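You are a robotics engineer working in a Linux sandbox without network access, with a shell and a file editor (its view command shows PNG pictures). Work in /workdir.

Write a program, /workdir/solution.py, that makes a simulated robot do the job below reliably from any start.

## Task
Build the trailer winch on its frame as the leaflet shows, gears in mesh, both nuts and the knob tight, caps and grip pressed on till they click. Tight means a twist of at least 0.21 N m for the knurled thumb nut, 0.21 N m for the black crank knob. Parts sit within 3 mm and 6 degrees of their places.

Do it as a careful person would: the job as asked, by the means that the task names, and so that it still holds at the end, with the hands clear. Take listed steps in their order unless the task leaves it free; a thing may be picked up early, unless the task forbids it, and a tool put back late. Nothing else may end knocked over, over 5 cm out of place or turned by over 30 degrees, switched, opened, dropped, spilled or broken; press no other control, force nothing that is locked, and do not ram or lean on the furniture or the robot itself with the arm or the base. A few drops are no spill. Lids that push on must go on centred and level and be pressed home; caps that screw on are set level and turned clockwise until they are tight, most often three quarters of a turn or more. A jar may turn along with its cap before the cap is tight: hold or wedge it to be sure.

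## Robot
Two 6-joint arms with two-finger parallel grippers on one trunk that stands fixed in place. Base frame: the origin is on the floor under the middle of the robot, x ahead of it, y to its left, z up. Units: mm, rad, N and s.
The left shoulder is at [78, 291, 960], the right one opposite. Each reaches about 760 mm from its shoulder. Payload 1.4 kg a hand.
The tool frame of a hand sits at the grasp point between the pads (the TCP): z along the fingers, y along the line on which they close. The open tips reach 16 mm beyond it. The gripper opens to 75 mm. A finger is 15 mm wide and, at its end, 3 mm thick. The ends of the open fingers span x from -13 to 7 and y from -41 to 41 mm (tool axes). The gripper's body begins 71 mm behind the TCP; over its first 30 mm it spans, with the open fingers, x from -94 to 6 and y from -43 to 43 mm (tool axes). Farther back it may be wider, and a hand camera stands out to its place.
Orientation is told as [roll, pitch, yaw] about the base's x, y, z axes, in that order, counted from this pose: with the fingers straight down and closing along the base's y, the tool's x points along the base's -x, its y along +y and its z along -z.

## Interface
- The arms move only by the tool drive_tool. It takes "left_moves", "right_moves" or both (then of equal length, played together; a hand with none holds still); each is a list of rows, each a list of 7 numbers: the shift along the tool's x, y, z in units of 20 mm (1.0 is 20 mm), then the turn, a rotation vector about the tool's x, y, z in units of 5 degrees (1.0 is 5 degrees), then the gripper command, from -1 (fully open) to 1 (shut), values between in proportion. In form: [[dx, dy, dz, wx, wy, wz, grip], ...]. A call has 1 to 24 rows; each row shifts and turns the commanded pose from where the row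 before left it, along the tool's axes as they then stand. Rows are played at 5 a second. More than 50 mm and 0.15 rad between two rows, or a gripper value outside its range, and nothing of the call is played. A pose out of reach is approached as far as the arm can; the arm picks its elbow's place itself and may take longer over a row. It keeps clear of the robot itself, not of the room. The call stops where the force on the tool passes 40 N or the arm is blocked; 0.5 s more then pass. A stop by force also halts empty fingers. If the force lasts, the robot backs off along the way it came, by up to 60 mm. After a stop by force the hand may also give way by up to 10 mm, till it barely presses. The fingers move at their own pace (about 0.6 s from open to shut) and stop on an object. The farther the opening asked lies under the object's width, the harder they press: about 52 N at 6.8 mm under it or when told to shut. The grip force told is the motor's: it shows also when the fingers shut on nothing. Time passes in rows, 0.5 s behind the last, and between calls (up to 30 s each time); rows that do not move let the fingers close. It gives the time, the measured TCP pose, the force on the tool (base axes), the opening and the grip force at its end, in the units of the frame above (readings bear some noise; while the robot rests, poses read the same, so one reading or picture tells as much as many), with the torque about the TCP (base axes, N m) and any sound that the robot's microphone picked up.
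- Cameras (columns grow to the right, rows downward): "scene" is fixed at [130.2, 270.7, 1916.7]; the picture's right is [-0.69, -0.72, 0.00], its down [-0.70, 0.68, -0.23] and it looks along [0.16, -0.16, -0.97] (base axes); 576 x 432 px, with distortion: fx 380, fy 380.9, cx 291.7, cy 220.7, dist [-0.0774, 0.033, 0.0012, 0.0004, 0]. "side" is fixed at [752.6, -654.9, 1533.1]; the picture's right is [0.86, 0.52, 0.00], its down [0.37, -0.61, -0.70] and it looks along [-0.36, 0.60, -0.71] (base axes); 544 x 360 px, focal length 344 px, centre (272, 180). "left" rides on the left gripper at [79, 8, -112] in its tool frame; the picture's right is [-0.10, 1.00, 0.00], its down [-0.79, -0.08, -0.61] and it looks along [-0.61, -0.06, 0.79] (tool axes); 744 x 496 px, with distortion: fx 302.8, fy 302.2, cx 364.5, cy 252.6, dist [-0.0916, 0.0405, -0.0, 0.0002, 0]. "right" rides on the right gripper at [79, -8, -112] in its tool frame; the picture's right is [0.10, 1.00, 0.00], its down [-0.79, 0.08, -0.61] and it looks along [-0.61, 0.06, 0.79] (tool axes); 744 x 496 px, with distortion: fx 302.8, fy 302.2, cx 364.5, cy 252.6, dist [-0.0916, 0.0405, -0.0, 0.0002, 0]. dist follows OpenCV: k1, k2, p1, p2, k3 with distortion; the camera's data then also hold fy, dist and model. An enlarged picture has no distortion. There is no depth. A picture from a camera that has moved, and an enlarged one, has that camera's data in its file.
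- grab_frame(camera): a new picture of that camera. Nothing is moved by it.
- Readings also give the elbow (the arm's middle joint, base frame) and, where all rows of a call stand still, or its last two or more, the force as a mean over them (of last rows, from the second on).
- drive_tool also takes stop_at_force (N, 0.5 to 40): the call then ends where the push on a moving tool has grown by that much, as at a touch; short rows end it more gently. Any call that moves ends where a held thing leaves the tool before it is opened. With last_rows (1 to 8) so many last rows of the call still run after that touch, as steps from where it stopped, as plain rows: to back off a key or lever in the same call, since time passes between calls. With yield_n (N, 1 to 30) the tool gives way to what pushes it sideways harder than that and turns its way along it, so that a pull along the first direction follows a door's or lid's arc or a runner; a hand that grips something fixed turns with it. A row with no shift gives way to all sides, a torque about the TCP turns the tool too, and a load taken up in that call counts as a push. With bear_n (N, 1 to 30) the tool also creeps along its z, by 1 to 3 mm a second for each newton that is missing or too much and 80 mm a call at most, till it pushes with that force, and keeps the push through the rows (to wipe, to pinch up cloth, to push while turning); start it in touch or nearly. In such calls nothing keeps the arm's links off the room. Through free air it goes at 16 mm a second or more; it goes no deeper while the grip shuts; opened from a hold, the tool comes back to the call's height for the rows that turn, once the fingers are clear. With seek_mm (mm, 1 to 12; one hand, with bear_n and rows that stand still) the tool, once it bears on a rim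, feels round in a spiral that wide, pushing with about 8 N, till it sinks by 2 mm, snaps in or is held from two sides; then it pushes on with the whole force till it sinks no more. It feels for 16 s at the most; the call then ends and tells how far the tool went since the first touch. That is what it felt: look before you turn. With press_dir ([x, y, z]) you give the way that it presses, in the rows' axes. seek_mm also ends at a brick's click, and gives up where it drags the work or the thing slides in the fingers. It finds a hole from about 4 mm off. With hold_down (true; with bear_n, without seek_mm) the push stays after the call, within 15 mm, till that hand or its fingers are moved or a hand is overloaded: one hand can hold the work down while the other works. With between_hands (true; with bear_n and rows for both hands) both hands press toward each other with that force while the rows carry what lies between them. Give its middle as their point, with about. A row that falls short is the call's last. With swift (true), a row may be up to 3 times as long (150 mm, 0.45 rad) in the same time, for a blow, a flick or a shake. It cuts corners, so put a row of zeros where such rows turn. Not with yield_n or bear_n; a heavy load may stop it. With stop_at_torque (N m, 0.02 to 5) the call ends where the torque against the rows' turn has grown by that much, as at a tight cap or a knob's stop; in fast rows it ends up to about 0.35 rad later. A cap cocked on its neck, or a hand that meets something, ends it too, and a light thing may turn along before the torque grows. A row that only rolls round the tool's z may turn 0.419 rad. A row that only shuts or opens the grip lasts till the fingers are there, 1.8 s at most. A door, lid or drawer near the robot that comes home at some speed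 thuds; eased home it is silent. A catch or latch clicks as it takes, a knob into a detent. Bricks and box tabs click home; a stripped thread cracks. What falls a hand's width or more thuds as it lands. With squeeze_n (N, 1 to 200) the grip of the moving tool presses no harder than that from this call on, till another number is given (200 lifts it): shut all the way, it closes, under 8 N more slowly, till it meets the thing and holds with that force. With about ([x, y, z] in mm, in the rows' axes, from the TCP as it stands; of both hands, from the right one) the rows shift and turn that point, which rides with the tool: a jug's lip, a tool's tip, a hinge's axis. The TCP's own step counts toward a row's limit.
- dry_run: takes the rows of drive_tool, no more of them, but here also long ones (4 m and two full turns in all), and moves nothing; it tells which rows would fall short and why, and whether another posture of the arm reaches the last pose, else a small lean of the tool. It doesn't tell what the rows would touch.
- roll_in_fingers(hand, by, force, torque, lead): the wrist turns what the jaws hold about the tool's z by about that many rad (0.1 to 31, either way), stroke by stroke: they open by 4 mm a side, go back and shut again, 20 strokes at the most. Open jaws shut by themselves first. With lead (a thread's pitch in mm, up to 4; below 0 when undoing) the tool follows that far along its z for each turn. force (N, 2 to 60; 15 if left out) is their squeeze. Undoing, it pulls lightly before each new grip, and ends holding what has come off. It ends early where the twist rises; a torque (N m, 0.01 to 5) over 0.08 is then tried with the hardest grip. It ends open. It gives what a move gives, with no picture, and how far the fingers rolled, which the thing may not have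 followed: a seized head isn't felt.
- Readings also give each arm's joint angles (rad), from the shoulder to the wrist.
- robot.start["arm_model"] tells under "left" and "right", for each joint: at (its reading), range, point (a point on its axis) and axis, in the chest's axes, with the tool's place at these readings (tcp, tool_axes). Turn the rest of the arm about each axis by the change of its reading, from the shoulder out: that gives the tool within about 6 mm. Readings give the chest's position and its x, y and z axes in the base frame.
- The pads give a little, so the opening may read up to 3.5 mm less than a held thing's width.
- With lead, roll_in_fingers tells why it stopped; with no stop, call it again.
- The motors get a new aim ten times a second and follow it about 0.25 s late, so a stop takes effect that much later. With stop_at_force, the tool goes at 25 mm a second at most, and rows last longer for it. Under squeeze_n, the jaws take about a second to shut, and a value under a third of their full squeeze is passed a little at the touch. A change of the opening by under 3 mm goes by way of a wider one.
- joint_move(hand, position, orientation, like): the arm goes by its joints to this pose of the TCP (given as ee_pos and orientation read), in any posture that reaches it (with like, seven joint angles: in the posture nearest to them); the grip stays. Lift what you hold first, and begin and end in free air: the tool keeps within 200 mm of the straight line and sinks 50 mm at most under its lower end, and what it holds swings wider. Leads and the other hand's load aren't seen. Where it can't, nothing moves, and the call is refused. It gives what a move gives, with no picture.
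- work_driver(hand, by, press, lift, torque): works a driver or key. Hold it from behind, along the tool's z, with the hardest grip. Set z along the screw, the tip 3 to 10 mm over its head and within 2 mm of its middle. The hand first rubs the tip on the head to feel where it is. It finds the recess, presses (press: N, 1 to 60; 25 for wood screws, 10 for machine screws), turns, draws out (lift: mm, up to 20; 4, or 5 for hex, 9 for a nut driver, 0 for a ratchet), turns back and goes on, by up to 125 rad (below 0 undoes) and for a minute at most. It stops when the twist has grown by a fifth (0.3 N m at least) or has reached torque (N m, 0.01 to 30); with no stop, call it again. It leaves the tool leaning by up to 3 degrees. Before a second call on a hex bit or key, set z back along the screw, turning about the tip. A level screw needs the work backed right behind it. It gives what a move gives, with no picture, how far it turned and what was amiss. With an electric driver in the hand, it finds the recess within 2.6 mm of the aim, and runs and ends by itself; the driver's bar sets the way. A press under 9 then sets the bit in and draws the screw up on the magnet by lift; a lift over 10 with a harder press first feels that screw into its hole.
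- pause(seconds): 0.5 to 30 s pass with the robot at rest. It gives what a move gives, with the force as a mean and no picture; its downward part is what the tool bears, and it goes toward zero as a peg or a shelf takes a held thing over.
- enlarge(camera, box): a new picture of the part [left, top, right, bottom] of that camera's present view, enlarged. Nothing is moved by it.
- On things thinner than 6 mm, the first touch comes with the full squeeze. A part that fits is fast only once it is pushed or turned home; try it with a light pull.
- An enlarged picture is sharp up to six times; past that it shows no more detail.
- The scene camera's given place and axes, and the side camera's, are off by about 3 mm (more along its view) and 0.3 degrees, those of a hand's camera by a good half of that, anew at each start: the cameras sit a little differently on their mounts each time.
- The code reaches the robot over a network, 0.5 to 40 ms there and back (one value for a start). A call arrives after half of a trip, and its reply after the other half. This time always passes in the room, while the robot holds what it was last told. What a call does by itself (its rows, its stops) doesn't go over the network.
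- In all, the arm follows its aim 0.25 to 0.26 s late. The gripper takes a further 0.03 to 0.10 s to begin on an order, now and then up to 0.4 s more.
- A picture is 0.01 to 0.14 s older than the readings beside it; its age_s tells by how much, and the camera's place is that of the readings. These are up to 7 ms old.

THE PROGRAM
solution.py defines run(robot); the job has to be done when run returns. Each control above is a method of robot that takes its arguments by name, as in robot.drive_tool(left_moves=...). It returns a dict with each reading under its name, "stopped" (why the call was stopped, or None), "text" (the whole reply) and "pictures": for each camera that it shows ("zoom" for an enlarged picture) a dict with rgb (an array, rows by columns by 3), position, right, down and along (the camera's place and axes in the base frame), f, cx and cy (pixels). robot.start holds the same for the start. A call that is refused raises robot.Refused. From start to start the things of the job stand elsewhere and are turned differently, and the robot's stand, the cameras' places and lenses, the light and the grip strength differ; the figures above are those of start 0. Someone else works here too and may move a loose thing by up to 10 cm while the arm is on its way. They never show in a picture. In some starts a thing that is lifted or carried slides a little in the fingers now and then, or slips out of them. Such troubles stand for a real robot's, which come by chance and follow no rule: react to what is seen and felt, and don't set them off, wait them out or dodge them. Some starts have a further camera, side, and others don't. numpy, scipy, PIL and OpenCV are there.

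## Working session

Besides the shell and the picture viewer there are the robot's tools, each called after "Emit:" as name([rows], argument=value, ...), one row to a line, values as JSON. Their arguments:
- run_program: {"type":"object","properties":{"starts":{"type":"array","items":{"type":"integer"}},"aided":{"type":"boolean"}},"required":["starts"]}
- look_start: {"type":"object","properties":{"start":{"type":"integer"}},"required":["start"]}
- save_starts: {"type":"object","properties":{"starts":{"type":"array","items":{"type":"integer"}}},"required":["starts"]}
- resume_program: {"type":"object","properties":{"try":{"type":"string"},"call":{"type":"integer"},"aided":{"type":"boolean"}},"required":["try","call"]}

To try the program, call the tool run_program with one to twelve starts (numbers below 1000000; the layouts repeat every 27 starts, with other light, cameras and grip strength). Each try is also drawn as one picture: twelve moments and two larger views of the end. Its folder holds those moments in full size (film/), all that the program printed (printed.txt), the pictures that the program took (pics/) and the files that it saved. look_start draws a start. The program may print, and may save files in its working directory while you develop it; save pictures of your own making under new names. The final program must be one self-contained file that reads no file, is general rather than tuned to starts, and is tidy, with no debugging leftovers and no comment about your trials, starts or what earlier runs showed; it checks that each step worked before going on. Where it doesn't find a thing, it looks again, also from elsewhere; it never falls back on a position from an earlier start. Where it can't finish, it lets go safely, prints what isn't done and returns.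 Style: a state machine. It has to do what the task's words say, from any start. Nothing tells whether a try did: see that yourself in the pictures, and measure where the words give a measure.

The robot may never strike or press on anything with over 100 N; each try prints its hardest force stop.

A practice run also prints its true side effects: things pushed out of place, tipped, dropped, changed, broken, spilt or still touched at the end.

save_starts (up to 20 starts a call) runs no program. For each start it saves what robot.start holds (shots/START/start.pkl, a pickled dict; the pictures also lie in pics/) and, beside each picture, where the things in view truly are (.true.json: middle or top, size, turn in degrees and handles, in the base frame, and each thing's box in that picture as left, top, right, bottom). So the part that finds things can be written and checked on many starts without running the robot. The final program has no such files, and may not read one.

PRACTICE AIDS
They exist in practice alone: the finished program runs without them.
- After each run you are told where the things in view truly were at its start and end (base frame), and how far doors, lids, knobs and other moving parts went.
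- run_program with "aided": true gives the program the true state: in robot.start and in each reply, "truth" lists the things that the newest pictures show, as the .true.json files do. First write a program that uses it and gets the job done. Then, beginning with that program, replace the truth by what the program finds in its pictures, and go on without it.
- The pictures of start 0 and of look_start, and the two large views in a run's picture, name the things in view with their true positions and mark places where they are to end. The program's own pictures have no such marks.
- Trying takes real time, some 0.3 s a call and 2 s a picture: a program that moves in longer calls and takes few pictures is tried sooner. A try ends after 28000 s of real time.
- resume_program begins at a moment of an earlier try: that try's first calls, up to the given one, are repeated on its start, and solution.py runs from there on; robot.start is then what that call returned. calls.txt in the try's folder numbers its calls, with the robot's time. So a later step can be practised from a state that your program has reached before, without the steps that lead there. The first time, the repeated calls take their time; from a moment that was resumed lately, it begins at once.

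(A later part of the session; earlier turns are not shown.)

```bash
cd /workdir && cat src/i_routes.py src/j_plans.py src/k_steps.py
```

```text
from h_scene import *


# ------------------------------------------------------ clearance and routes

def skin(shape, stride):
    """Points all over a shape's solids."""
    def ticks(low, high):
        return np.linspace(low, high, int((high - low) / stride) + 2)

    points = []
    for box in shape.boxes:
        grid = np.array(list(itertools.product(*map(ticks, box[:3], box[3:]))))
        points.append(grid[np.any((grid == box[:3]) | (grid == box[3:]), 1)])
    for x, y, radius, foot, top in shape.rods:
        rim = polar(radius, ticks(0, 2 * np.pi * radius) / radius, (x, y))
        points.append([(*p, z) for p in rim for z in ticks(foot, top)])
    return np.vstack(points)


def finger_skin():
    points = []
    for z in (16, 12, 8, 3, -3, -10, -17, -25, -33, -42, -52, -66):
        back, thick = (np.interp(-z, -FINGER[:, 0], FINGER[:, k]) for k in (1, 2))
        for x in np.linspace(back, 7, int((7 - back) / 7) + 3):
            points += [(x, y, z) for y in np.linspace(0, thick, 2 + int(thick / 8) * (x in (back, 7)))]
    return np.array(points)


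FINGER_SKIN = finger_skin()
PALM_SKIN = skin(SHAPES["palm"], 11)
# The joint that each ball rides on (6 is the tool), its centre there, and its radius.
ARM_BALLS = np.array([
    *((2, 0, 0, z, 52) for z in range(0, 251, 50)), (3, -66, 0, 80, 38), (5, 0, 0, 0, 42),
    (5, 0, 0, 50, 40), *((6, x, y, -72, 26) for x in (-78, -12) for y in (-46, 0, 46)),
    (6, 86, 0, -123, 30), (6, 40, 0, -115, 26), *((6, x, y, z, 22) for x, z in ((-22, -30), (0, 0))
                                                  for y in (-28, 28))])
ARMS_APART = 15.0
PARKED = np.array([1.5, 0.05, 1.68, 1.4, 0, 0])


@functools.cache
def part_skin(kind):
    return skin(SHAPES[kind], 8)


def gripper_skin(width):
    finger = FINGER_SKIN + (0, width / 2, 0)
    return np.vstack([finger, finger * (1, -1, 1), PALM_SKIN])


def clearance(points, things, horizon=40.0):
    """The least distance between the points and the things, if it is under the horizon."""
    least = horizon
    for thing in things:
        local = apply(inv(thing.pose), points)
        low, high = thing.shape.bounds
        reach = max(least, 0)
        near = local[np.all((local > low - reach) & (local < high + reach), 1)]
        if len(near):
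            least = min(least, thing.shape.distance(near).min())
    return least


def balls(frames):
    """Balls, as centre and radius, that hold the forearm, the wrist and the gripper."""
    joints = frames[ARM_BALLS[:, 0]]
    centres = np.einsum("nij,nj->ni", joints[:, :3, :3], ARM_BALLS[:, 1:4]) + joints[:, :3, 3]
    return np.c_[centres, ARM_BALLS[:, 4]]


def gap_between(a, b):
    return (cdist(a[:, :3], b[:, :3]) - a[:, 3:] - b[:, 3]).min()


def partner_balls(arm):
    other = arm.partner
    out = balls(other.frames(other.q))
    if other.held:
        load = apply(other.held.pose, part_skin(other.held.kind))[::5]
        out = np.vstack([out, np.c_[load, np.zeros(len(load))]])
    return out


def column(arm, tool, height):
    """The joints along the way straight up from a pose."""
    count = int(height / 25) + 1
    path = [arm.solve_near(raised(tool, height * k / count)) for k in range(1, count + 1)]
    return [q for q in path if q is not None] if height else []


def sweep(a, b):
    """Joint angles from one posture to another, in rows that start and end gently."""
    frames = [chain(q)[-1] for q in np.linspace(a, b, 5)]
    steps = np.array([step_of(inv(p) @ q) for p, q in itertools.pairwise(frames)])
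    count = int(4 * max(norm(steps[:, :3]).max() / 38, norm(steps[:, 3:]).max() / 0.13)) + 1
    shares = (np.arange(count + 1) + 0.5).clip(max=count) / count
    return list(a + (b - a) * shares[:, None])


def plan_route(scene, arm, goal):
    """A way up, across and down to these joint angles."""
    cloud = gripper_skin(max(arm.width, arm.opening))[::3]
    if arm.held:
        cloud = np.vstack([cloud, apply(arm.held.local, part_skin(arm.held.kind))])
    things = scene.obstacles(arm.held)
    start, end = arm.pose, arm.frames(goal)[-1]

    def room(q):
        points = apply(arm.frames(q)[-1], cloud)
        return min(clearance(points, things), points[:, 2].min() - BENCH_Z)

    choices = []
    for level in (0, *range(810, 1100, 35)):
        up = [arm.q, *column(arm, start, max(level - start[2, 3], 0))]
        down = [goal, *column(arm, end, max(level - end[2, 3], 0))]
        across = sweep(up[-1], down[-1])
        checked = np.linspace(up[-1], down[-1], 2 * len(across))
        wanted = min(22.0, 4 + norm(start[:3, 3] - end[:3, 3]) / 4 + 100 * norm(goal - arm.q))
        choices.append((min(map(room, checked)), up[1:] + across + down[-2::-1]))
        if choices[-1][0] >= wanted:
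            break
    note("  route", arm.hand, np.round([c[0] for c in choices]))
    return max(choices, key=lambda choice: choice[0])[1]


def swept(arm, path):
    return np.vstack([balls(arm.frames(q)) for q in path])


def parked(arm):
    return PARKED * (arm.side, 1, 1, 1, 1, 1)


def make_way(scene, arm, keep_off):
    """Draws the arm back toward its parking place until it is clear of these balls."""
    if gap_between(swept(arm, [arm.q]), keep_off) > ARMS_APART:
        return
    other = partner_balls(arm)
    away = unit((arm.at - arm.partner.at) * (1, 1, 0))
    if gap_between(swept(arm, plan_route(scene, arm, parked(arm))), other) < 5:
        arm.slide(shifted(arm.pose, 50 * away + 30 * UP), 25)
    path = plan_route(scene, arm, parked(arm))
    clear = [gap_between(swept(arm, [q]), keep_off) > ARMS_APART + 20 for q in path[:-1]] + [True]
    note("  make way", arm.hand, clear.index(True) + 1, "of", len(path))
    arm.follow(path[:clear.index(True) + 1])


def travel(scene, arm, goal, then=()):
    """Takes the arm to these joint angles; the other one makes way for that and for what follows."""
    path = plan_route(scene, arm, goal)
    leaving = [q for q in path if norm(q - arm.q) > 0.1]
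    make_way(scene, arm.partner, swept(arm, [*leaving, goal, *then]))
    arm.follow(path)
from i_routes import *


# ------------------------------------------------------------------- plans

@dataclass(frozen=True)
class Hold:
    """A way to take a part: where the fingertips go, its width there, and the hand's headings."""
    tips: tuple
    width: float
    headings: range = range(0, 360, 15)
    tilts: range = range(-20, 56, 5)


HOLDS = {
    "washer": [Hold((0, 0, -4.5), 32)],
    "drum": [Hold((0, 0, 24), 54)],
    "cheek": [Hold((0, 0, 3.8), 25.7)],
    "shaft": [Hold((0, 0, 80), 14, range(0, 360, 12))],
    "ring": [Hold((0, 0, 2), 35, range(15, 360, 30))],
    "pawl": [Hold((0, 0, 2), 18, range(0, 360, 180)), Hold((-13, 0, 2), 44, range(90, 360, 180))],
    "yellow cap": [Hold((0, 0, 2.5), 16)],
    "tube": [Hold((0, 0, 48), 19)],
    "plate": [Hold((0, 0, -5), 48, range(0, 360, 180))],
    "bush": [Hold((0, 0, 4.5), 27)],
    "nut": [Hold((0, 0, 3), 28.4)],
    "blue cap": [Hold((0, 0, 3), 22)],
    "crank": [Hold((58, 0, 2), 23, range(0, 360, 180))],
    "knob": [Hold((0, 0, 3), 32, range(0, 360, 36))],
    "grip": [Hold((0, 0, 38), 25)],
}
WEIGHTS = dict(drum=4.7, cheek=1.0, shaft=1.7, tube=0.8, plate=2.5, crank=2.0, ring=0.5, nut=0.5)    # N
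ELBOW_ROOM = 18.0    # how much wider than a part the fingers open to take it


@dataclass(eq=False)
class Grasp:
    arm: Arm
    tool: np.ndarray    # the tool's pose on the part
    width: float
    tilt: float


@dataclass
class Move:
    """Take a part with this grasp and bring it to that pose."""
    grasp: Grasp
    target: np.ndarray
    cost: float
    final: bool


def tool_at(tips, heading, tilt):
    """The tool's pose with its lowest corner at that height and its pads on that upright."""
    axes = tool_axes(heading, tilt)
    offset = axes @ (np.clip(1 + 5 * tilt, -4, 6), 0, 16)
    offset[2] = min(axes[2] @ (x, 0, 16) for x in (-5, 7))
    return pose(tips - offset, axes)


def grasps_of(scene, kind):
    return [Grasp(arm, tool_at(hold.tips, heading * DEG, tilt * DEG), hold.width, tilt * DEG)
            for arm in scene.arms for hold in HOLDS[kind] for heading in hold.headings
            for tilt in hold.tilts if tilt % 10 == 0 or tilt > 30]


def strain(arm, *tools):
    """A cost that grows as the joints come near their limits at any of these poses."""
    cost = 0.0
    for tool in tools:
        q = arm.solve(tool)
        if q is None:
            return np.inf
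        near = max(0.0, 1 - leeway(q) / 0.15) ** 2 + max(0.0, 1 - (q[2] - JOINT_LOW[2]) / 0.4) ** 2
        cost = max(cost, 3 * near + 0.15 * (q[4] ** 2 + 0.3 * q[5] ** 2))
    return cost


def room_for(tool, width, things):
    """How clear the gripper is of the bench and the things, but for what is under its very tips."""
    points = apply(tool, gripper_skin(width))
    tips = points[:len(FINGER_SKIN), 2].min()
    points[:-len(PALM_SKIN), 2] = np.maximum(points[:-len(PALM_SKIN), 2], tips + 4)
    return min(clearance(points, things, 15.0), points[-len(PALM_SKIN):, 2].min() - BENCH_Z + 4)


def crowding(room):
    return 8 / room - 8 / 15 if room > 1.5 else np.inf


def neighbours(scene, point, *left_out):
    return [t for t in scene.obstacles(*left_out) if t.shape.distance(apply(inv(t.pose), [point]))[0] < 220]


def drop_height(tool, width, things, depth):
    """How far above its seat a part must be let go to keep the gripper clear; and the room there."""
    heights = np.linspace(depth, 0, int(depth / 9) + 3)
    lowest, least = np.inf, 15.0
    for height in heights:
        room = min(room_for(raised(tool, height), width + spare, things) for spare in (0, 7))
        if room < 3:
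            break
        lowest, least = height, min(least, room)
    return lowest, least


def cost_table(poses, grasps, cost):
    """The cost of each grasp at each pose; tool poses that come up again are reckoned once."""
    known, table = {}, np.zeros((len(poses), len(grasps)))
    tools = np.array(poses)[:, None] @ np.array([grasp.tool for grasp in grasps])
    keys = tools.round(2) + 0.0
    for i, j in np.ndindex(table.shape):
        key = grasps[j].arm, keys[i, j].tobytes()
        if key not in known:
            known[key] = cost(grasps[j], tools[i, j])
        table[i, j] = known[key]
    return table


def free_spots(scene, thing, toward):
    """Poses on the open bench at which to set the thing down on its way to that point."""
    others = scene.obstacles(thing)
    grid = np.mgrid[260:640:20, -460:560:20, BENCH_Z + 5:BENCH_Z + 6].reshape(3, -1).T
    rim = scene.corners.astype(np.float32)
    room = np.min([t.shape.distance(apply(inv(t.pose), grid)) for t in others]
                  + [[cv2.pointPolygonTest(rim, point[:2], True) for point in grid]], 0)
    feet = [min((arm.foot[:2, 3] for arm in scene.arms), key=lambda foot: norm(foot - end[:2]))
            for end in (thing.at, toward)]
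    both = [arm.foot[:2, 3] for arm in scene.arms]
    tips, poses = np.multiply(HOLDS[thing.kind][0].tips, (1, 1, 0)), []
    merits = [np.minimum(room, 65) - 0.15 * np.maximum(cdist(grid[:, :2], pair).max(1), 400)
              for pair in (feet, both)]
    for merit in merits * 4:
        spot = grid[np.argmax(np.where(room > 30, merit, -np.inf))]
        room[norm(grid - spot) < 65] = 0
        for yaw in np.arange(0, 360, 15) * DEG:
            place = upright(*spot[:2], BENCH_Z, yaw) @ pose(-tips)
            points = apply(place, part_skin(thing.kind))
            if clearance(points, others, 16) > 15 and all(
                    cv2.pointPolygonTest(rim, point[:2], True) > 15 for point in points[::5]):
                poses.append(place)
    return poses


def plan_move(scene, thing, seats, depth, drop_cost, tilt_cost, seat_costs=0.0):
    """The best way to bring the thing to one of its seats, or on its way there."""
    grasps = grasps_of(scene, thing.kind)
    tilts = np.array([grasp.tilt for grasp in grasps]) ** 2
    around = functools.cache(lambda x, y: neighbours(scene, (x, y, BENCH_Z + 30), thing))

    def standing(grasp, tool):
        cost = strain(grasp.arm, tool)
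        if cost == np.inf:
            return cost
        things = around(*tool[:2, 3] // 40 * 40 + 20)
        width = min(grasp.width + ELBOW_ROOM, FULL_OPENING)
        return cost + crowding(min(room_for(raised(tool, h), width, things) for h in (0, 30)))

    def seated(grasp, tool):
        cost = strain(grasp.arm, raised(tool, depth + 8), tool)
        if cost == np.inf:
            return cost
        drop, room = drop_height(tool, grasp.width, around(*seats[0][:2, 3]), depth)
        return cost + drop * drop_cost + 0.5 * crowding(room) if drop < depth else np.inf

    take = cost_table([thing.pose], grasps, standing)[0]
    put = cost_table(seats, grasps, seated) + tilt_cost * tilts + np.reshape(seat_costs, (-1, 1))
    seat, best = np.unravel_index(np.argmin(take + put), put.shape)
    move = Move(grasps[best], seats[seat], (take + put).min(), True)
    note("plan", thing.kind, "take %.1f put %.1f direct %.1f" % (take.min(), put.min(), move.cost))
    detour = 2.5
    if move.cost > take.min() + put.min() + detour + 0.5 and thing.kind not in FOOT_HEIGHTS:
        spots = free_spots(scene, thing, seats[0][:3, 3])
        there = cost_table(spots, grasps, standing)
        total = take + 0.5 * tilts + there + (there + put.min(0)).min(1)[:, None] + detour
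        spot, best = np.unravel_index(np.argmin(total), total.shape)
        if total.min() < move.cost:
            move = Move(grasps[best], spots[spot], total.min(), False)
    note("  ->", move.grasp.arm.hand, "tilt %.0f cost %.1f" % (move.grasp.tilt / DEG, move.cost), move.final,
         "heading %.0f %.0f" % tuple(bearing(-(p @ move.grasp.tool)[:, 0]) / DEG for p in (thing.pose, move.target)),
         thing.at, move.target[:3, 3])
    return move


def vantage(scene, arm, points, screens, keep_off, other_eye=None):
    """A way to where the arm sees these points well, across the other eye's line."""
    centre = points.mean(0)
    things = scene.obstacles()
    screens = [t for t in screens if norm(t.at - centre) < 260]
    cloud = gripper_skin(FULL_OPENING)[::4]

    def promise(q):
        sight = centre - (arm.frames(q)[-1] @ arm.mount)[:3, 3]
        across = 1 if other_eye is None else norm(np.cross(unit(sight), unit(centre - other_eye)))
        return across / (norm(sight) + 150)

    def share(q):
        frames = arm.frames(q)
        camera, gripper = frames[-1] @ arm.mount, apply(frames[-1], cloud)
        if (gap_between(balls(frames), keep_off) < ARMS_APART + 10 or gripper[:, 2].min() < BENCH_Z + 35
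                or clearance(gripper, things) < 25
                or not arm.lens.inside(arm.lens.lens(apply(inv(camera), centre)), 40)):
            return 0.0
        hidden = [t.shape.hides(apply(inv(t.pose), points), apply(inv(t.pose), camera[:3, 3]), 0)
                  for t in screens + arm.gripper(frames[-1], FULL_OPENING)[:2]]
        return (1 - np.any(hidden, 0).mean()) ** 2

    options, straight = [], bearing(centre - arm.foot[:3, 3])
    for turn, dip, distance, off_axis in itertools.product(
            np.arange(-75, 76, 15) * DEG, np.array([15, 27, 42]) * DEG,
            (190, 240, 300, 370, 450, 550), np.array([15, 45]) * DEG):
        axes = tool_axes(straight + turn, np.pi / 2 - dip - off_axis)
        eye = centre - distance * (rz(straight + turn) @ ry(dip))[:, 0]
        options.append(arm.solve(pose(eye - axes @ arm.mount[:3, 3], axes)))
    best, merit = None, 1.25 * promise(arm.q) * share(arm.q)
    for q in sorted((q for q in options if q is not None and leeway(q) > 0.12), key=promise, reverse=True):
        if promise(q) <= merit:
            break
        value = promise(q) * share(q)
        if value > 1.03 * merit:
            path = plan_route(scene, arm, q)
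            if gap_between(swept(arm, path), partner_balls(arm)) > ARMS_APART:
                best, merit = path, value
    note("  vantage", arm.hand, "moves" if best is not None else "stays", "%.2f" % (merit * 400))
    return best
from j_plans import *


# ------------------------------------------------------------- the leaflet

@dataclass(frozen=True)
class Step:
    kind: str
    guide: str          # the thing whose pin or hole it goes on
    at: tuple           # that pin's place on the guide
    seat: float         # the height of the part's foot on the guide when it is home
    mouth: float        # and where it first meets the pin
    fix: str = ""       # how it is made fast
    drop_cost: float = 0.02

    @property
    def depth(self):
        return self.mouth - self.seat


STEPS = (
    Step("washer", "frame", AXLE, 0, 83.5),
    Step("drum", "frame", AXLE, 2.5, 83.5, drop_cost=0.2),
    Step("cheek", "frame", AXLE, 53.5, 83.5),
    Step("washer", "frame", AXLE, 65.5, 83.5),
    Step("shaft", "frame", BEARING, -14, 0, drop_cost=1),
    Step("ring", "shaft", (0, 0), 26, 130, drop_cost=0.05),
    Step("pawl", "frame", PAWL_POST, 12, 29.6, drop_cost=0.2),
    Step("yellow cap", "frame", PAWL_POST, 22, 29.6, "press", 1),
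    Step("tube", "frame", LEFT_STUD, 0, 84.7),
    Step("tube", "frame", RIGHT_STUD, 0, 84.7),
    Step("plate", "frame", (0, 0), 70, 84.7, drop_cost=0.5),
    Step("bush", "shaft", (0, 0), 84, 130, drop_cost=0.1),
    Step("nut", "frame", LEFT_STUD, 74, 84.7, "screw", 0.3),
    Step("nut", "frame", RIGHT_STUD, 74, 84.7, "screw", 0.3),
    Step("blue cap", "frame", AXLE, 74, 83.5, "press", 0.3),
    Step("crank", "shaft", (0, 0), 110, 130, drop_cost=0.5),
    Step("knob", "shaft", (0, 0), 120, 130, "screw", 0.3),
    Step("grip", "crank", CRANK_PIN, 10, 50, "press", 1),
)
PAWL_YAW = 2.5 * DEG


def seat_of(scene, step, yaw=0.0):
    return scene.one(step.guide).pose @ upright(*step.at, step.seat, yaw)


def meshing_yaw(scene):
    """A turn of the shaft on the frame at which its teeth fall between the drum's."""
    drum = yaw_of(inv(scene.one("frame").pose) @ scene.one("drum").pose)
    return wrap(-4 * drum, 36 * DEG)


def seat_yaws(scene, step):
    """The turns on its guide in which the part may sit, and what speaks against each."""
    if step.kind == "shaft":
        yaws = meshing_yaw(scene) + np.arange(0, 360, 36) * DEG
        return yaws, 3 * np.abs(wrap(yaws, 60 * DEG))
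    if step.kind == "crank":
        shaft = yaw_of(inv(scene.one("frame").pose) @ scene.one("shaft").pose)
        return [wrap(shaft, 60 * DEG) - shaft], 0.0
    fixed = {"pawl": [PAWL_YAW], "plate": [0.0], "ring": np.arange(0, 360, 60) * DEG,
             "knob": np.arange(0, 360, 12) * DEG}
    return fixed.get(step.kind, np.arange(0, 360, 15) * DEG), 0.0


def plan_step(scene, step, thing):
    yaws, costs = seat_yaws(scene, step)
    return plan_move(scene, thing, [seat_of(scene, step, yaw) for yaw in yaws], step.depth,
                     step.drop_cost, 2.5 if step.fix else 1.0, costs)
```

```bash
cd /workdir && cat src/l_skills.py src/m_fastening.py src/n_main.py; cat dev/drv.py dev/n.sh dev/ed.py
```

```text
from k_steps import *

# ------------------------------------------------------------------ skills

SQUEEZE = 30
SLID = spread(2.5, 2.5, 2.5, 0.08, 0.08, 0.08)    # how far a part may slide in the fingers


class Lost(Exception):
    """A part is not where it was believed to be."""


def headroom(scene, thing, place):
    """How far above that place the thing is clear of all that stands close by."""
    outline = apply(place, part_skin(thing.kind))[::4] * (1, 1, 0)
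    outline = np.vstack([outline, np.c_[circle(25, place[:2, 3])[::8], np.zeros(12)]])
    things = neighbours(scene, place[:3, 3], thing, scene.leaflet)
    for height in range(160, 0, -10):
        if clearance(outline + UP * (place[2, 3] + height), things) < 12:
            return height + 10
    return 10


def reach_over(scene, arm, tool, height):
    """Brings the tool above that pose, with the way down to it free."""
    goal, low = arm.solve_near(raised(tool, height)), arm.solve_near(tool)
    if goal is None or low is None:
        raise Stopped("out of reach")
    travel(scene, arm, goal, np.linspace(goal, low, 4))


def take(scene, thing, grasp):
    """Grips the thing where it stands."""
    arm = grasp.arm
    arm.opening = min(grasp.width + ELBOW_ROOM, FULL_OPENING)
    hover = max(thing.shape.height - grasp.tool[2, 3] + 38, 30)
    reach_over(scene, arm, thing.pose @ grasp.tool, hover)
    if not scene.look_at(arm, thing, standing_doubt(thing.kind, 3)):
        raise Lost
    arm.slide(raised(thing.pose @ grasp.tool, 5))
    if not scene.look_at(arm, thing):
        raise Lost
    goal = thing.pose @ grasp.tool
    arm.settle(goal, above=5, within=1.3)
    arm.sink(arm.at[2] - goal[2, 3])
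    note("  take err", apply(inv(goal), arm.at))
    arm.grip(0, SQUEEZE)
    note("  width", arm.width, "of", grasp.width, apply(inv(goal), arm.at))
    if abs(arm.width + 1 - grasp.width) > 4.5:
        arm.grip(grasp.width + ELBOW_ROOM)
        raise Lost
    attach(scene, arm, thing, grasp)


def attach(scene, arm, thing, grasp):
    """Notes that the pads have centred the thing between them and carry it."""
    tracker = scene.tracker
    tracker.hand_over(thing, arm)
    between_pads = thing.pose @ grasp.tool
    carry = adjoint(grasp.tool)
    tracker.loosen(thing, carry @ spread(0.5, 2, 0.5, 0.02, 0.015, 0.02) @ carry.T)
    tracker.measure(tracker.slopes(thing, arm, between_pads)[1:2],
                    -apply(inv(arm.pose), between_pads[:3, 3])[1:2], spread(0.4))
    arm.held, arm.lift = thing, WEIGHTS.get(thing.kind, 0.2)
    arm.load_point = apply(thing.local, thing.shape.bounds.mean(0))


def let_go(scene, arm, carrier, spare=10.0):
    thing, arm.held = arm.held, None
    scene.tracker.hand_over(thing, carrier)
    arm.lift, arm.aim = 0.0, arm.q
    arm.grip(arm.width + spare)


def set_down(scene, arm, place):
    thing = arm.held
    reach_over(scene, arm, place @ inv(thing.local), 25)
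    scene.look_around(arm)
    if not scene.look_at(arm, thing, SLID):
        raise Lost
    goal = place @ inv(thing.local)
    arm.slide(raised(goal, 5))
    arm.sink(arm.at[2] - goal[2, 3] + 1)
    let_go(scene, arm, None, ELBOW_ROOM)
    thing.local = upright(*thing.at[:2], BENCH_Z, yaw_of(thing.pose))
    scene.tracker.enter(thing, standing_doubt(thing.kind, 1.5))
    arm.slide(raised(arm.pose, thing.shape.height + 15))


class Fitting:
    """Puts the part in one hand on its pin while the other hand's camera looks on."""

    def __init__(self, scene, arm, step, target):
        self.scene, self.arm, self.step, self.thing = scene, arm, step, arm.held
        self.helper, self.guide = arm.partner, scene.one(step.guide)
        self.yaw = yaw_of(inv(self.guide.pose) @ target)
        self.over = max(headroom(scene, self.thing, self.place(0)), step.depth + 15)

    def place(self, height):
        return seat_of(self.scene, self.step, self.yaw) @ pose(UP * height)

    def tool(self, height):
        return self.place(height) @ inv(self.thing.local)

    @property
    def height(self):
        return apply(inv(self.place(0)), self.thing.at)[2]

    def approach(self):
        scene, arm = self.scene, self.arm
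        reach_over(scene, arm, self.tool(0), self.over)
        mouth = self.tool(self.step.depth + 4)
        radius = min(self.thing.shape.bounds[1, 1], 14)
        points = apply(self.place(self.step.depth),
                       [(*p, z) for r, z in ((4, -3), (radius, 5), (radius, 14)) for p in circle(r)[::9]])
        keep_off = swept(arm, [arm.solve_near(self.tool(h)) for h in (0, self.over / 2, self.over + 20)])
        screens = [t for t in scene.things if t not in (self.thing, self.guide)] + arm.gripper(mouth)
        path = vantage(scene, self.helper, points, screens, keep_off, (mouth @ arm.mount)[:3, 3])
        self.helper.opening = FULL_OPENING
        if path:
            self.helper.follow(path)
        elif self.helper.width < FULL_OPENING - 5:
            self.helper.grip(FULL_OPENING)

    def look(self, *arms):
        """Sees the part and the top of its pin in the same pictures."""
        scene, seen = self.scene, False
        for arm in arms:
            pin = apply(self.place(self.step.depth), list(itertools.product((-12, 12), (-12, 12), (-25, 5))))
            view = scene.picture(arm, np.vstack([pin, corners_of(self.thing)]))
            for fixed in dict.fromkeys([scene.one("frame"), self.guide]):
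                scene.sight(view, fixed)
            seen |= scene.sight(view, self.thing, SLID) > ENOUGH
            show(scene.aimed(view), [self.thing, self.guide])  # DEV
        note("  off", step_of(inv(self.place(self.step.depth)) @ self.thing.pose) * (1, 1, 1, 57.3, 57.3, 57.3), "sd",
             np.sqrt(np.diag(scene.tracker.expect(scene.tracker.slopes(self.thing, self.guide, self.thing.pose))))[:3])
        if not seen:
            raise Lost

    def line_up(self):
        arm, depth = self.arm, self.step.depth
        self.look(arm)
        arm.slide(self.tool(depth + 7))
        for _ in range(3):
            before = self.thing.local
            self.look(self.helper, arm)
            arm.settle(self.tool(depth - 1), self.thing.local[:3, 3], above=6)
            if norm(step_of(inv(before) @ self.thing.local) * (1, 1, 1, 50, 50, 50)) < 3:
                break

    def report(self, tag):  # DEV
        note("  " + tag, step_of(inv(self.place(0)) @ self.thing.pose) * (1, 1, 1, 57.3, 57.3, 57.3),  # DEV
             self.arm.force, self.arm.width)  # DEV

    def stir(self, radius, twist):
        """Leans on the part and stirs it, so that it finds its way down."""
        arm, path, low = self.arm, [], self.place(self.height - 8)
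        for angle in np.arange(13) * np.pi / 3:
            stir = upright(*polar(radius * min(1, 0.5 + angle / 8), angle), 0, twist * np.sin(angle / 2))
            path.append(arm.solve_near(low @ stir @ inv(self.thing.local)))
        arm.follow([*path, arm.solve_near(low @ inv(self.thing.local))])

    def lower(self, height, slack):
        """Goes down to that height over the seat; tells whether it got within the slack of it."""
        twist = 4 * DEG if self.thing.kind in ("shaft", "crank", "ring") else 0.0
        self.arm.slide(self.tool(height - 1.5), 7)
        self.report("lowered")  # DEV
        for radius in (0, 1.5, 3.0):
            if self.height < height + slack:
                break
            if radius:
                self.stir(radius, twist * radius)
            if self.height > height + 8:
                self.arm.slide(self.tool(max(height, self.height - 25)), 7)
            self.arm.shiver(self.arm.solve_near(self.tool(max(height - 3, self.height - 12))), 6)
            self.report("wiggled")  # DEV
        return self.height < height + slack

    def insert(self):
        """Tells whether the part went down as far as the gripper can follow it."""
        arm, depth = self.arm, self.step.depth
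        things = neighbours(self.scene, self.place(0)[:3, 3], self.thing)
        drop = min(drop_height(self.tool(0), arm.width, things, depth)[0], max(depth - 6, 0))
        self.report("lined up")  # DEV
        arm.sink(self.height - depth + 5, 3)
        self.report("sunk, drop %.1f" % drop)  # DEV
        if self.step.fix:
            return self.lower(max(depth - 8, 0), 6)
        if depth - drop > 20 and not self.lower(depth - 12, 7):
            return False
        return self.lower(drop, min(3 + drop, 7))

    def release(self):
        let_go(self.scene, self.arm, self.guide)
        self.arm.slide(raised(self.arm.pose, max(self.over - self.height, 25)))

    def check(self):
        """Looks where the part has come to rest; tells whether it is home."""
        scene, thing = self.scene, self.thing
        fell = max(self.height, 0)
        thing.local = upright(*self.step.at, self.step.seat, yaw_of(thing.local))
        scene.tracker.enter(thing, spread(0.4, 0.4, 0.7, 0.01, 0.01, 0.03))
        extra = spread(0.3, 0.3, 3 + fell / 2.5, 0.03, 0.03, 0.1)
        seen = [scene.look_at(arm, thing, extra, thing.kind == "drum") for arm in (self.arm, self.helper)]
        self.report("CHECK " + thing.kind + str(seen))  # DEV
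        return any(seen) and self.height < 2
from l_skills import *

# --------------------------------------------------------------- fastening

PRESS_FORCES = (8, 14, 20, 26, 32)    # N


def plan_press(scene, thing):
    """The arm and the tool pose that press on the thing's top with the least give in the wrist."""
    top = apply(thing.pose, UP * thing.shape.height)
    things, options = neighbours(scene, top, thing), []
    for arm, heading, tilt in itertools.product(scene.arms, range(0, 360, 10), range(0, 36, 4)):
        tool = tool_at(top, heading * DEG, tilt * DEG)
        tool = shifted(tool, (top - apply(tool, (min(1 + tilt, 6), 0, 16))) * (1, 1, 0))
        cost = strain(arm, tool, raised(tool, 15))
        if cost < np.inf:
            levers = jacobian(arm.frames(arm.solve(tool)), top)[2, 3:]
            options.append((cost + crowding(room_for(raised(tool, -5), 0, things)) + norm(levers) / 20, arm, tool))
    if not options:
        raise Stopped("out of reach")
    return min(options, key=lambda option: option[0])[1:]


def press(scene, thing):
    """Presses on the thing with shut fingers, harder and harder; tells whether it clicked."""
    arm, tool = plan_press(scene, thing)
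    on_top = inv(thing.pose) @ tool
    reach_over(scene, arm, tool, 22)
    scene.look_at(arm, thing)
    top = apply(thing.pose, UP * thing.shape.height)
    tool = shifted(tool, top - apply(tool @ inv(on_top), UP * thing.shape.height))
    arm.opening, arm.squeeze, arm.load_point = 0, SQUEEZE, apply(inv(tool), top)
    arm.slide(raised(tool, 7), 4)
    arm.settle(tool, arm.load_point, above=6, within=1.0)
    arm.sink(arm.at[2] - tool[2, 3] + 1, 5)
    clicked = False
    try:
        for force in PRESS_FORCES:
            arm.lift = -force
            clicked = "click" in arm.play([arm.solve_near(raised(tool, -2))] * 3)
            note("  press", force, clicked, apply(arm.pose, arm.load_point) - top, arm.force)
            if clicked:
                break
    finally:
        arm.lift = 0.0
        arm.play([arm.q] * 2)
        arm.slide(raised(arm.pose, 25))
    arm.grip(45)
    return clicked


def plan_strokes(scene, arm, step, thing):
    """The longest clockwise run of tool poses, on the seated part, through which the arm can turn it."""
    hold, seat = HOLDS[thing.kind][0], seat_of(scene, step)
    things, best, merit = neighbours(scene, seat[:3, 3], thing), [], -np.inf
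    ahead = bearing(seat[:3, 3] - arm.foot[:3, 3]) - yaw_of(seat)

    def fits(tool):
        return (strain(arm, seat @ tool, raised(seat @ tool, step.depth)) < 1.5
                and room_for(seat @ tool, hold.width + 12, things) > 3.5)

    for tilt in range(-5, 36, 5):
        tools = [tool_at(hold.tips, ahead + turn * DEG, tilt * DEG) for turn in range(96, -97, -8)]
        for good, run in itertools.groupby(tools, fits):
            run = list(run)
            if good and len(run) - abs(tilt) / 3 > merit:
                best, merit = run, len(run) - abs(tilt) / 3
    return best


def screw(scene, arm, step, thing):
    strokes = plan_strokes(scene, arm, step, thing)
    width = HOLDS[thing.kind][0].width
    note("  strokes", len(strokes) * 8 - 8, "tilt", 180 - lean_of(strokes[0]) / DEG)

    def height():
        return apply(inv(seat_of(scene, step)), thing.at)[2]

    def path(up):
        return [arm.solve_near(raised(seat_of(scene, step) @ tool, up)) for tool in strokes]

    arm.opening = width + 12
    travel(scene, arm, path(35)[0], path(0))
    arm.slide(arm.frames(path(height())[0])[-1])
    for count in range(30):
        up = max(height() - 1, 0)
        arm.grip(0, 15)
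        arm.lift, arm.load_point = -3.0, np.zeros(3)
        way = path(up)
        told = arm.play(way[1:] + way[-1:] * 2)
        note("  stroke", count, "lag", rotvec(arm.pose @ inv(arm.frames(way[-1])[-1])) / DEG, "torque", arm.torque, arm.force, arm.width,
             arm.at - arm.frames(way[-1])[-1, :3, 3])
        tight = abs(arm.torque[2]) > 0.25
        arm.lift, arm.aim = 0.0, arm.q
        arm.grip(width + 12)
        scene.tracker.loosen(thing, spread(0.2, 0.2, 1, 0.01, 0.01, 0.01))
        scene.look_at(arm, thing, None, thing.kind in PERIODS)
        note("  height", height())
        if tight:
            break
        arm.follow(path(up)[::-1])
    arm.slide(raised(arm.pose, 35))
    return tight
from m_fastening import *


# ----------------------------------------------------------- state machine

# Where each hand looks about at first: swing, heading, tilt, height, and how far short of the frame.
LOOKOUTS = ((0, 0, 20, 980, 90), (0.3, 0.7, 15, 930, 60), (0.6, -0.7, 25, 930, 60))


class Builder:
    """Each state is a method that does its work, checks it and gives the next state."""

    def __init__(self, robot):
        self.scene = Scene(robot)
        self.todo, self.done = list(STEPS), []
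        self.thing = self.move = None
        self.mishaps = 0

    def run(self, state):
        while state:
            checkpoint((self, state.__name__), state.__name__ + " " + (self.todo[0].kind if self.todo else ""))  # DEV
            try:
                state = state()
            except (Stopped, Lost) as mishap:
                note("MISHAP", repr(mishap))
                state = self.recover

    @property
    def step(self):
        return self.todo[0]

    @property
    def arm(self):
        return self.move.grasp.arm

    def park(self):
        for arm in self.scene.arms:
            if norm(arm.q - parked(arm)) > 0.1:
                travel(self.scene, arm, parked(arm))

    def survey(self):
        for arm in self.scene.arms:
            arm.opening = 40
        self.park()
        missing = self.scene.survey()
        note("missing", missing)
        return self.calibrate

    def calibrate(self):
        scene = self.scene
        for arm in scene.arms[::-1]:
            toward = (scene.one("frame").at - arm.foot[:3, 3])[:2]
            for index, (swing, heading, tilt, height, short) in enumerate(LOOKOUTS):
                way = bearing(toward) + swing * arm.side
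                spot = polar(np.clip(norm(toward) - short, 300, 480), way, arm.foot[:2, 3])
                axes = tool_axes(way + heading * arm.side, tilt * DEG)
                travel(scene, arm, arm.solve_near(pose((*spot, height), axes)))
                if index == 0:
                    scene.look_at_fingers(arm)
                scene.look_around(arm, together=True)
        return self.choose

    def choose(self):
        if not self.todo:
            return self.finish
        scene, seat = self.scene, seat_of(self.scene, self.step)[:3, 3]
        spare = [thing for thing in scene.all(self.step.kind) if thing not in self.done]
        self.thing, self.mishaps = min(spare, key=lambda thing: norm(thing.at - seat)), 0
        if self.step.kind == "shaft":
            arm = min(scene.arms, key=lambda arm: norm(arm.foot[:3, 3] - self.thing.at))
            points = apply(self.thing.pose, [(*p, z) for p in circle(16)[::10] for z in (26, 37, 115)])
            path = vantage(scene, arm, points, scene.things, partner_balls(arm))
            if path:
                arm.follow(path)
            scene.look_at(arm, self.thing, any_turn=True)
        return self.fetch

    def fetch(self):
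        self.move = plan_step(self.scene, self.step, self.thing)
        if self.move.cost == np.inf:
            return self.finish
        take(self.scene, self.thing, self.move.grasp)
        self.arm.slide(raised(self.arm.pose, 25), 6)
        if not self.scene.look_at(self.arm, self.thing, SLID):
            raise Lost
        return self.fit if self.move.final else self.pass_on

    def pass_on(self):
        set_down(self.scene, self.arm, self.move.target)
        return self.fetch

    def fit(self):
        fitting = Fitting(self.scene, self.arm, self.step, self.move.target)
        fitting.approach()
        for _ in range(3):
            fitting.line_up()
            if fitting.insert():
                break
            self.arm.slide(fitting.tool(self.step.depth + 12))
        else:
            raise Stopped("it does not go on")
        fitting.release()
        fitting.check()
        return self.fasten if self.step.fix else self.tick_off

    def fasten(self):
        if self.step.fix == "press":
            press(self.scene, self.thing)
        else:
            screw(self.scene, self.arm, self.step, self.thing)
        return self.tick_off

    def tick_off(self):
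        self.done.append(self.thing)
        self.todo.pop(0)
        return self.choose

    def recover(self):
        self.mishaps += 1
        if self.mishaps > 2 or any(arm.held for arm in self.scene.arms):
            return None
        self.park()
        self.scene.things.remove(self.thing)
        self.scene.survey()
        return self.choose

    def finish(self):
        self.park()


def run(robot):
    builder = Builder(robot)
    builder.run(builder.survey)
import sys; sys.path.insert(0,'/workdir/dev')
import hook,traceback
from n_main import *
SUB={0:[0,1,2,3,4,5],1:[4,5,6,7],2:[8,9,10,14,12],5:[4,15,17,16]}
def run(robot):
    robot=hook.attach(robot)
    try:
        st=hook.restore()
        if st is None:
            b=Builder(robot); name='survey'
            if hook.start_number() in SUB: b.todo=[STEPS[i] for i in SUB[hook.start_number()]]
        else: b,name=st
        b.run(getattr(b,name))
    except Exception: note(traceback.format_exc())
    finally: robot.save()
#!/bin/bash
# brief notes of a run dir
grep -v "fit \[\|TRUTH\|settle\|route\|find \|plan \|vantage\|CHECKPOINT choose\|CHECKPOINT tick\|CHECKPOINT surv\|CHECKPOINT calib\|missing \[\]\|fingers \|take err\|  off \|  sink \|make way" /workdir/runs/$1/notes.txt | cut -c1-${2:-150} | sed 's/np.True_/T/g; s/np.False_/F/g; s/  */ /g; s/CHECKPOINT/CK/'
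def sub(p,*pairs):
    p='/workdir/'+p; s=open(p).read()
    for a,b in pairs:
        assert a in s,(p,a)
        s=s.replace(a,b)
    open(p,'w').write(s)
def cut(p,a,b,new):
    p='/workdir/'+p; s=open(p).read(); i=s.index(a); j=s.index(b,i) if b else len(s)
    open(p,'w').write(s[:i]+new+s[j:])
```

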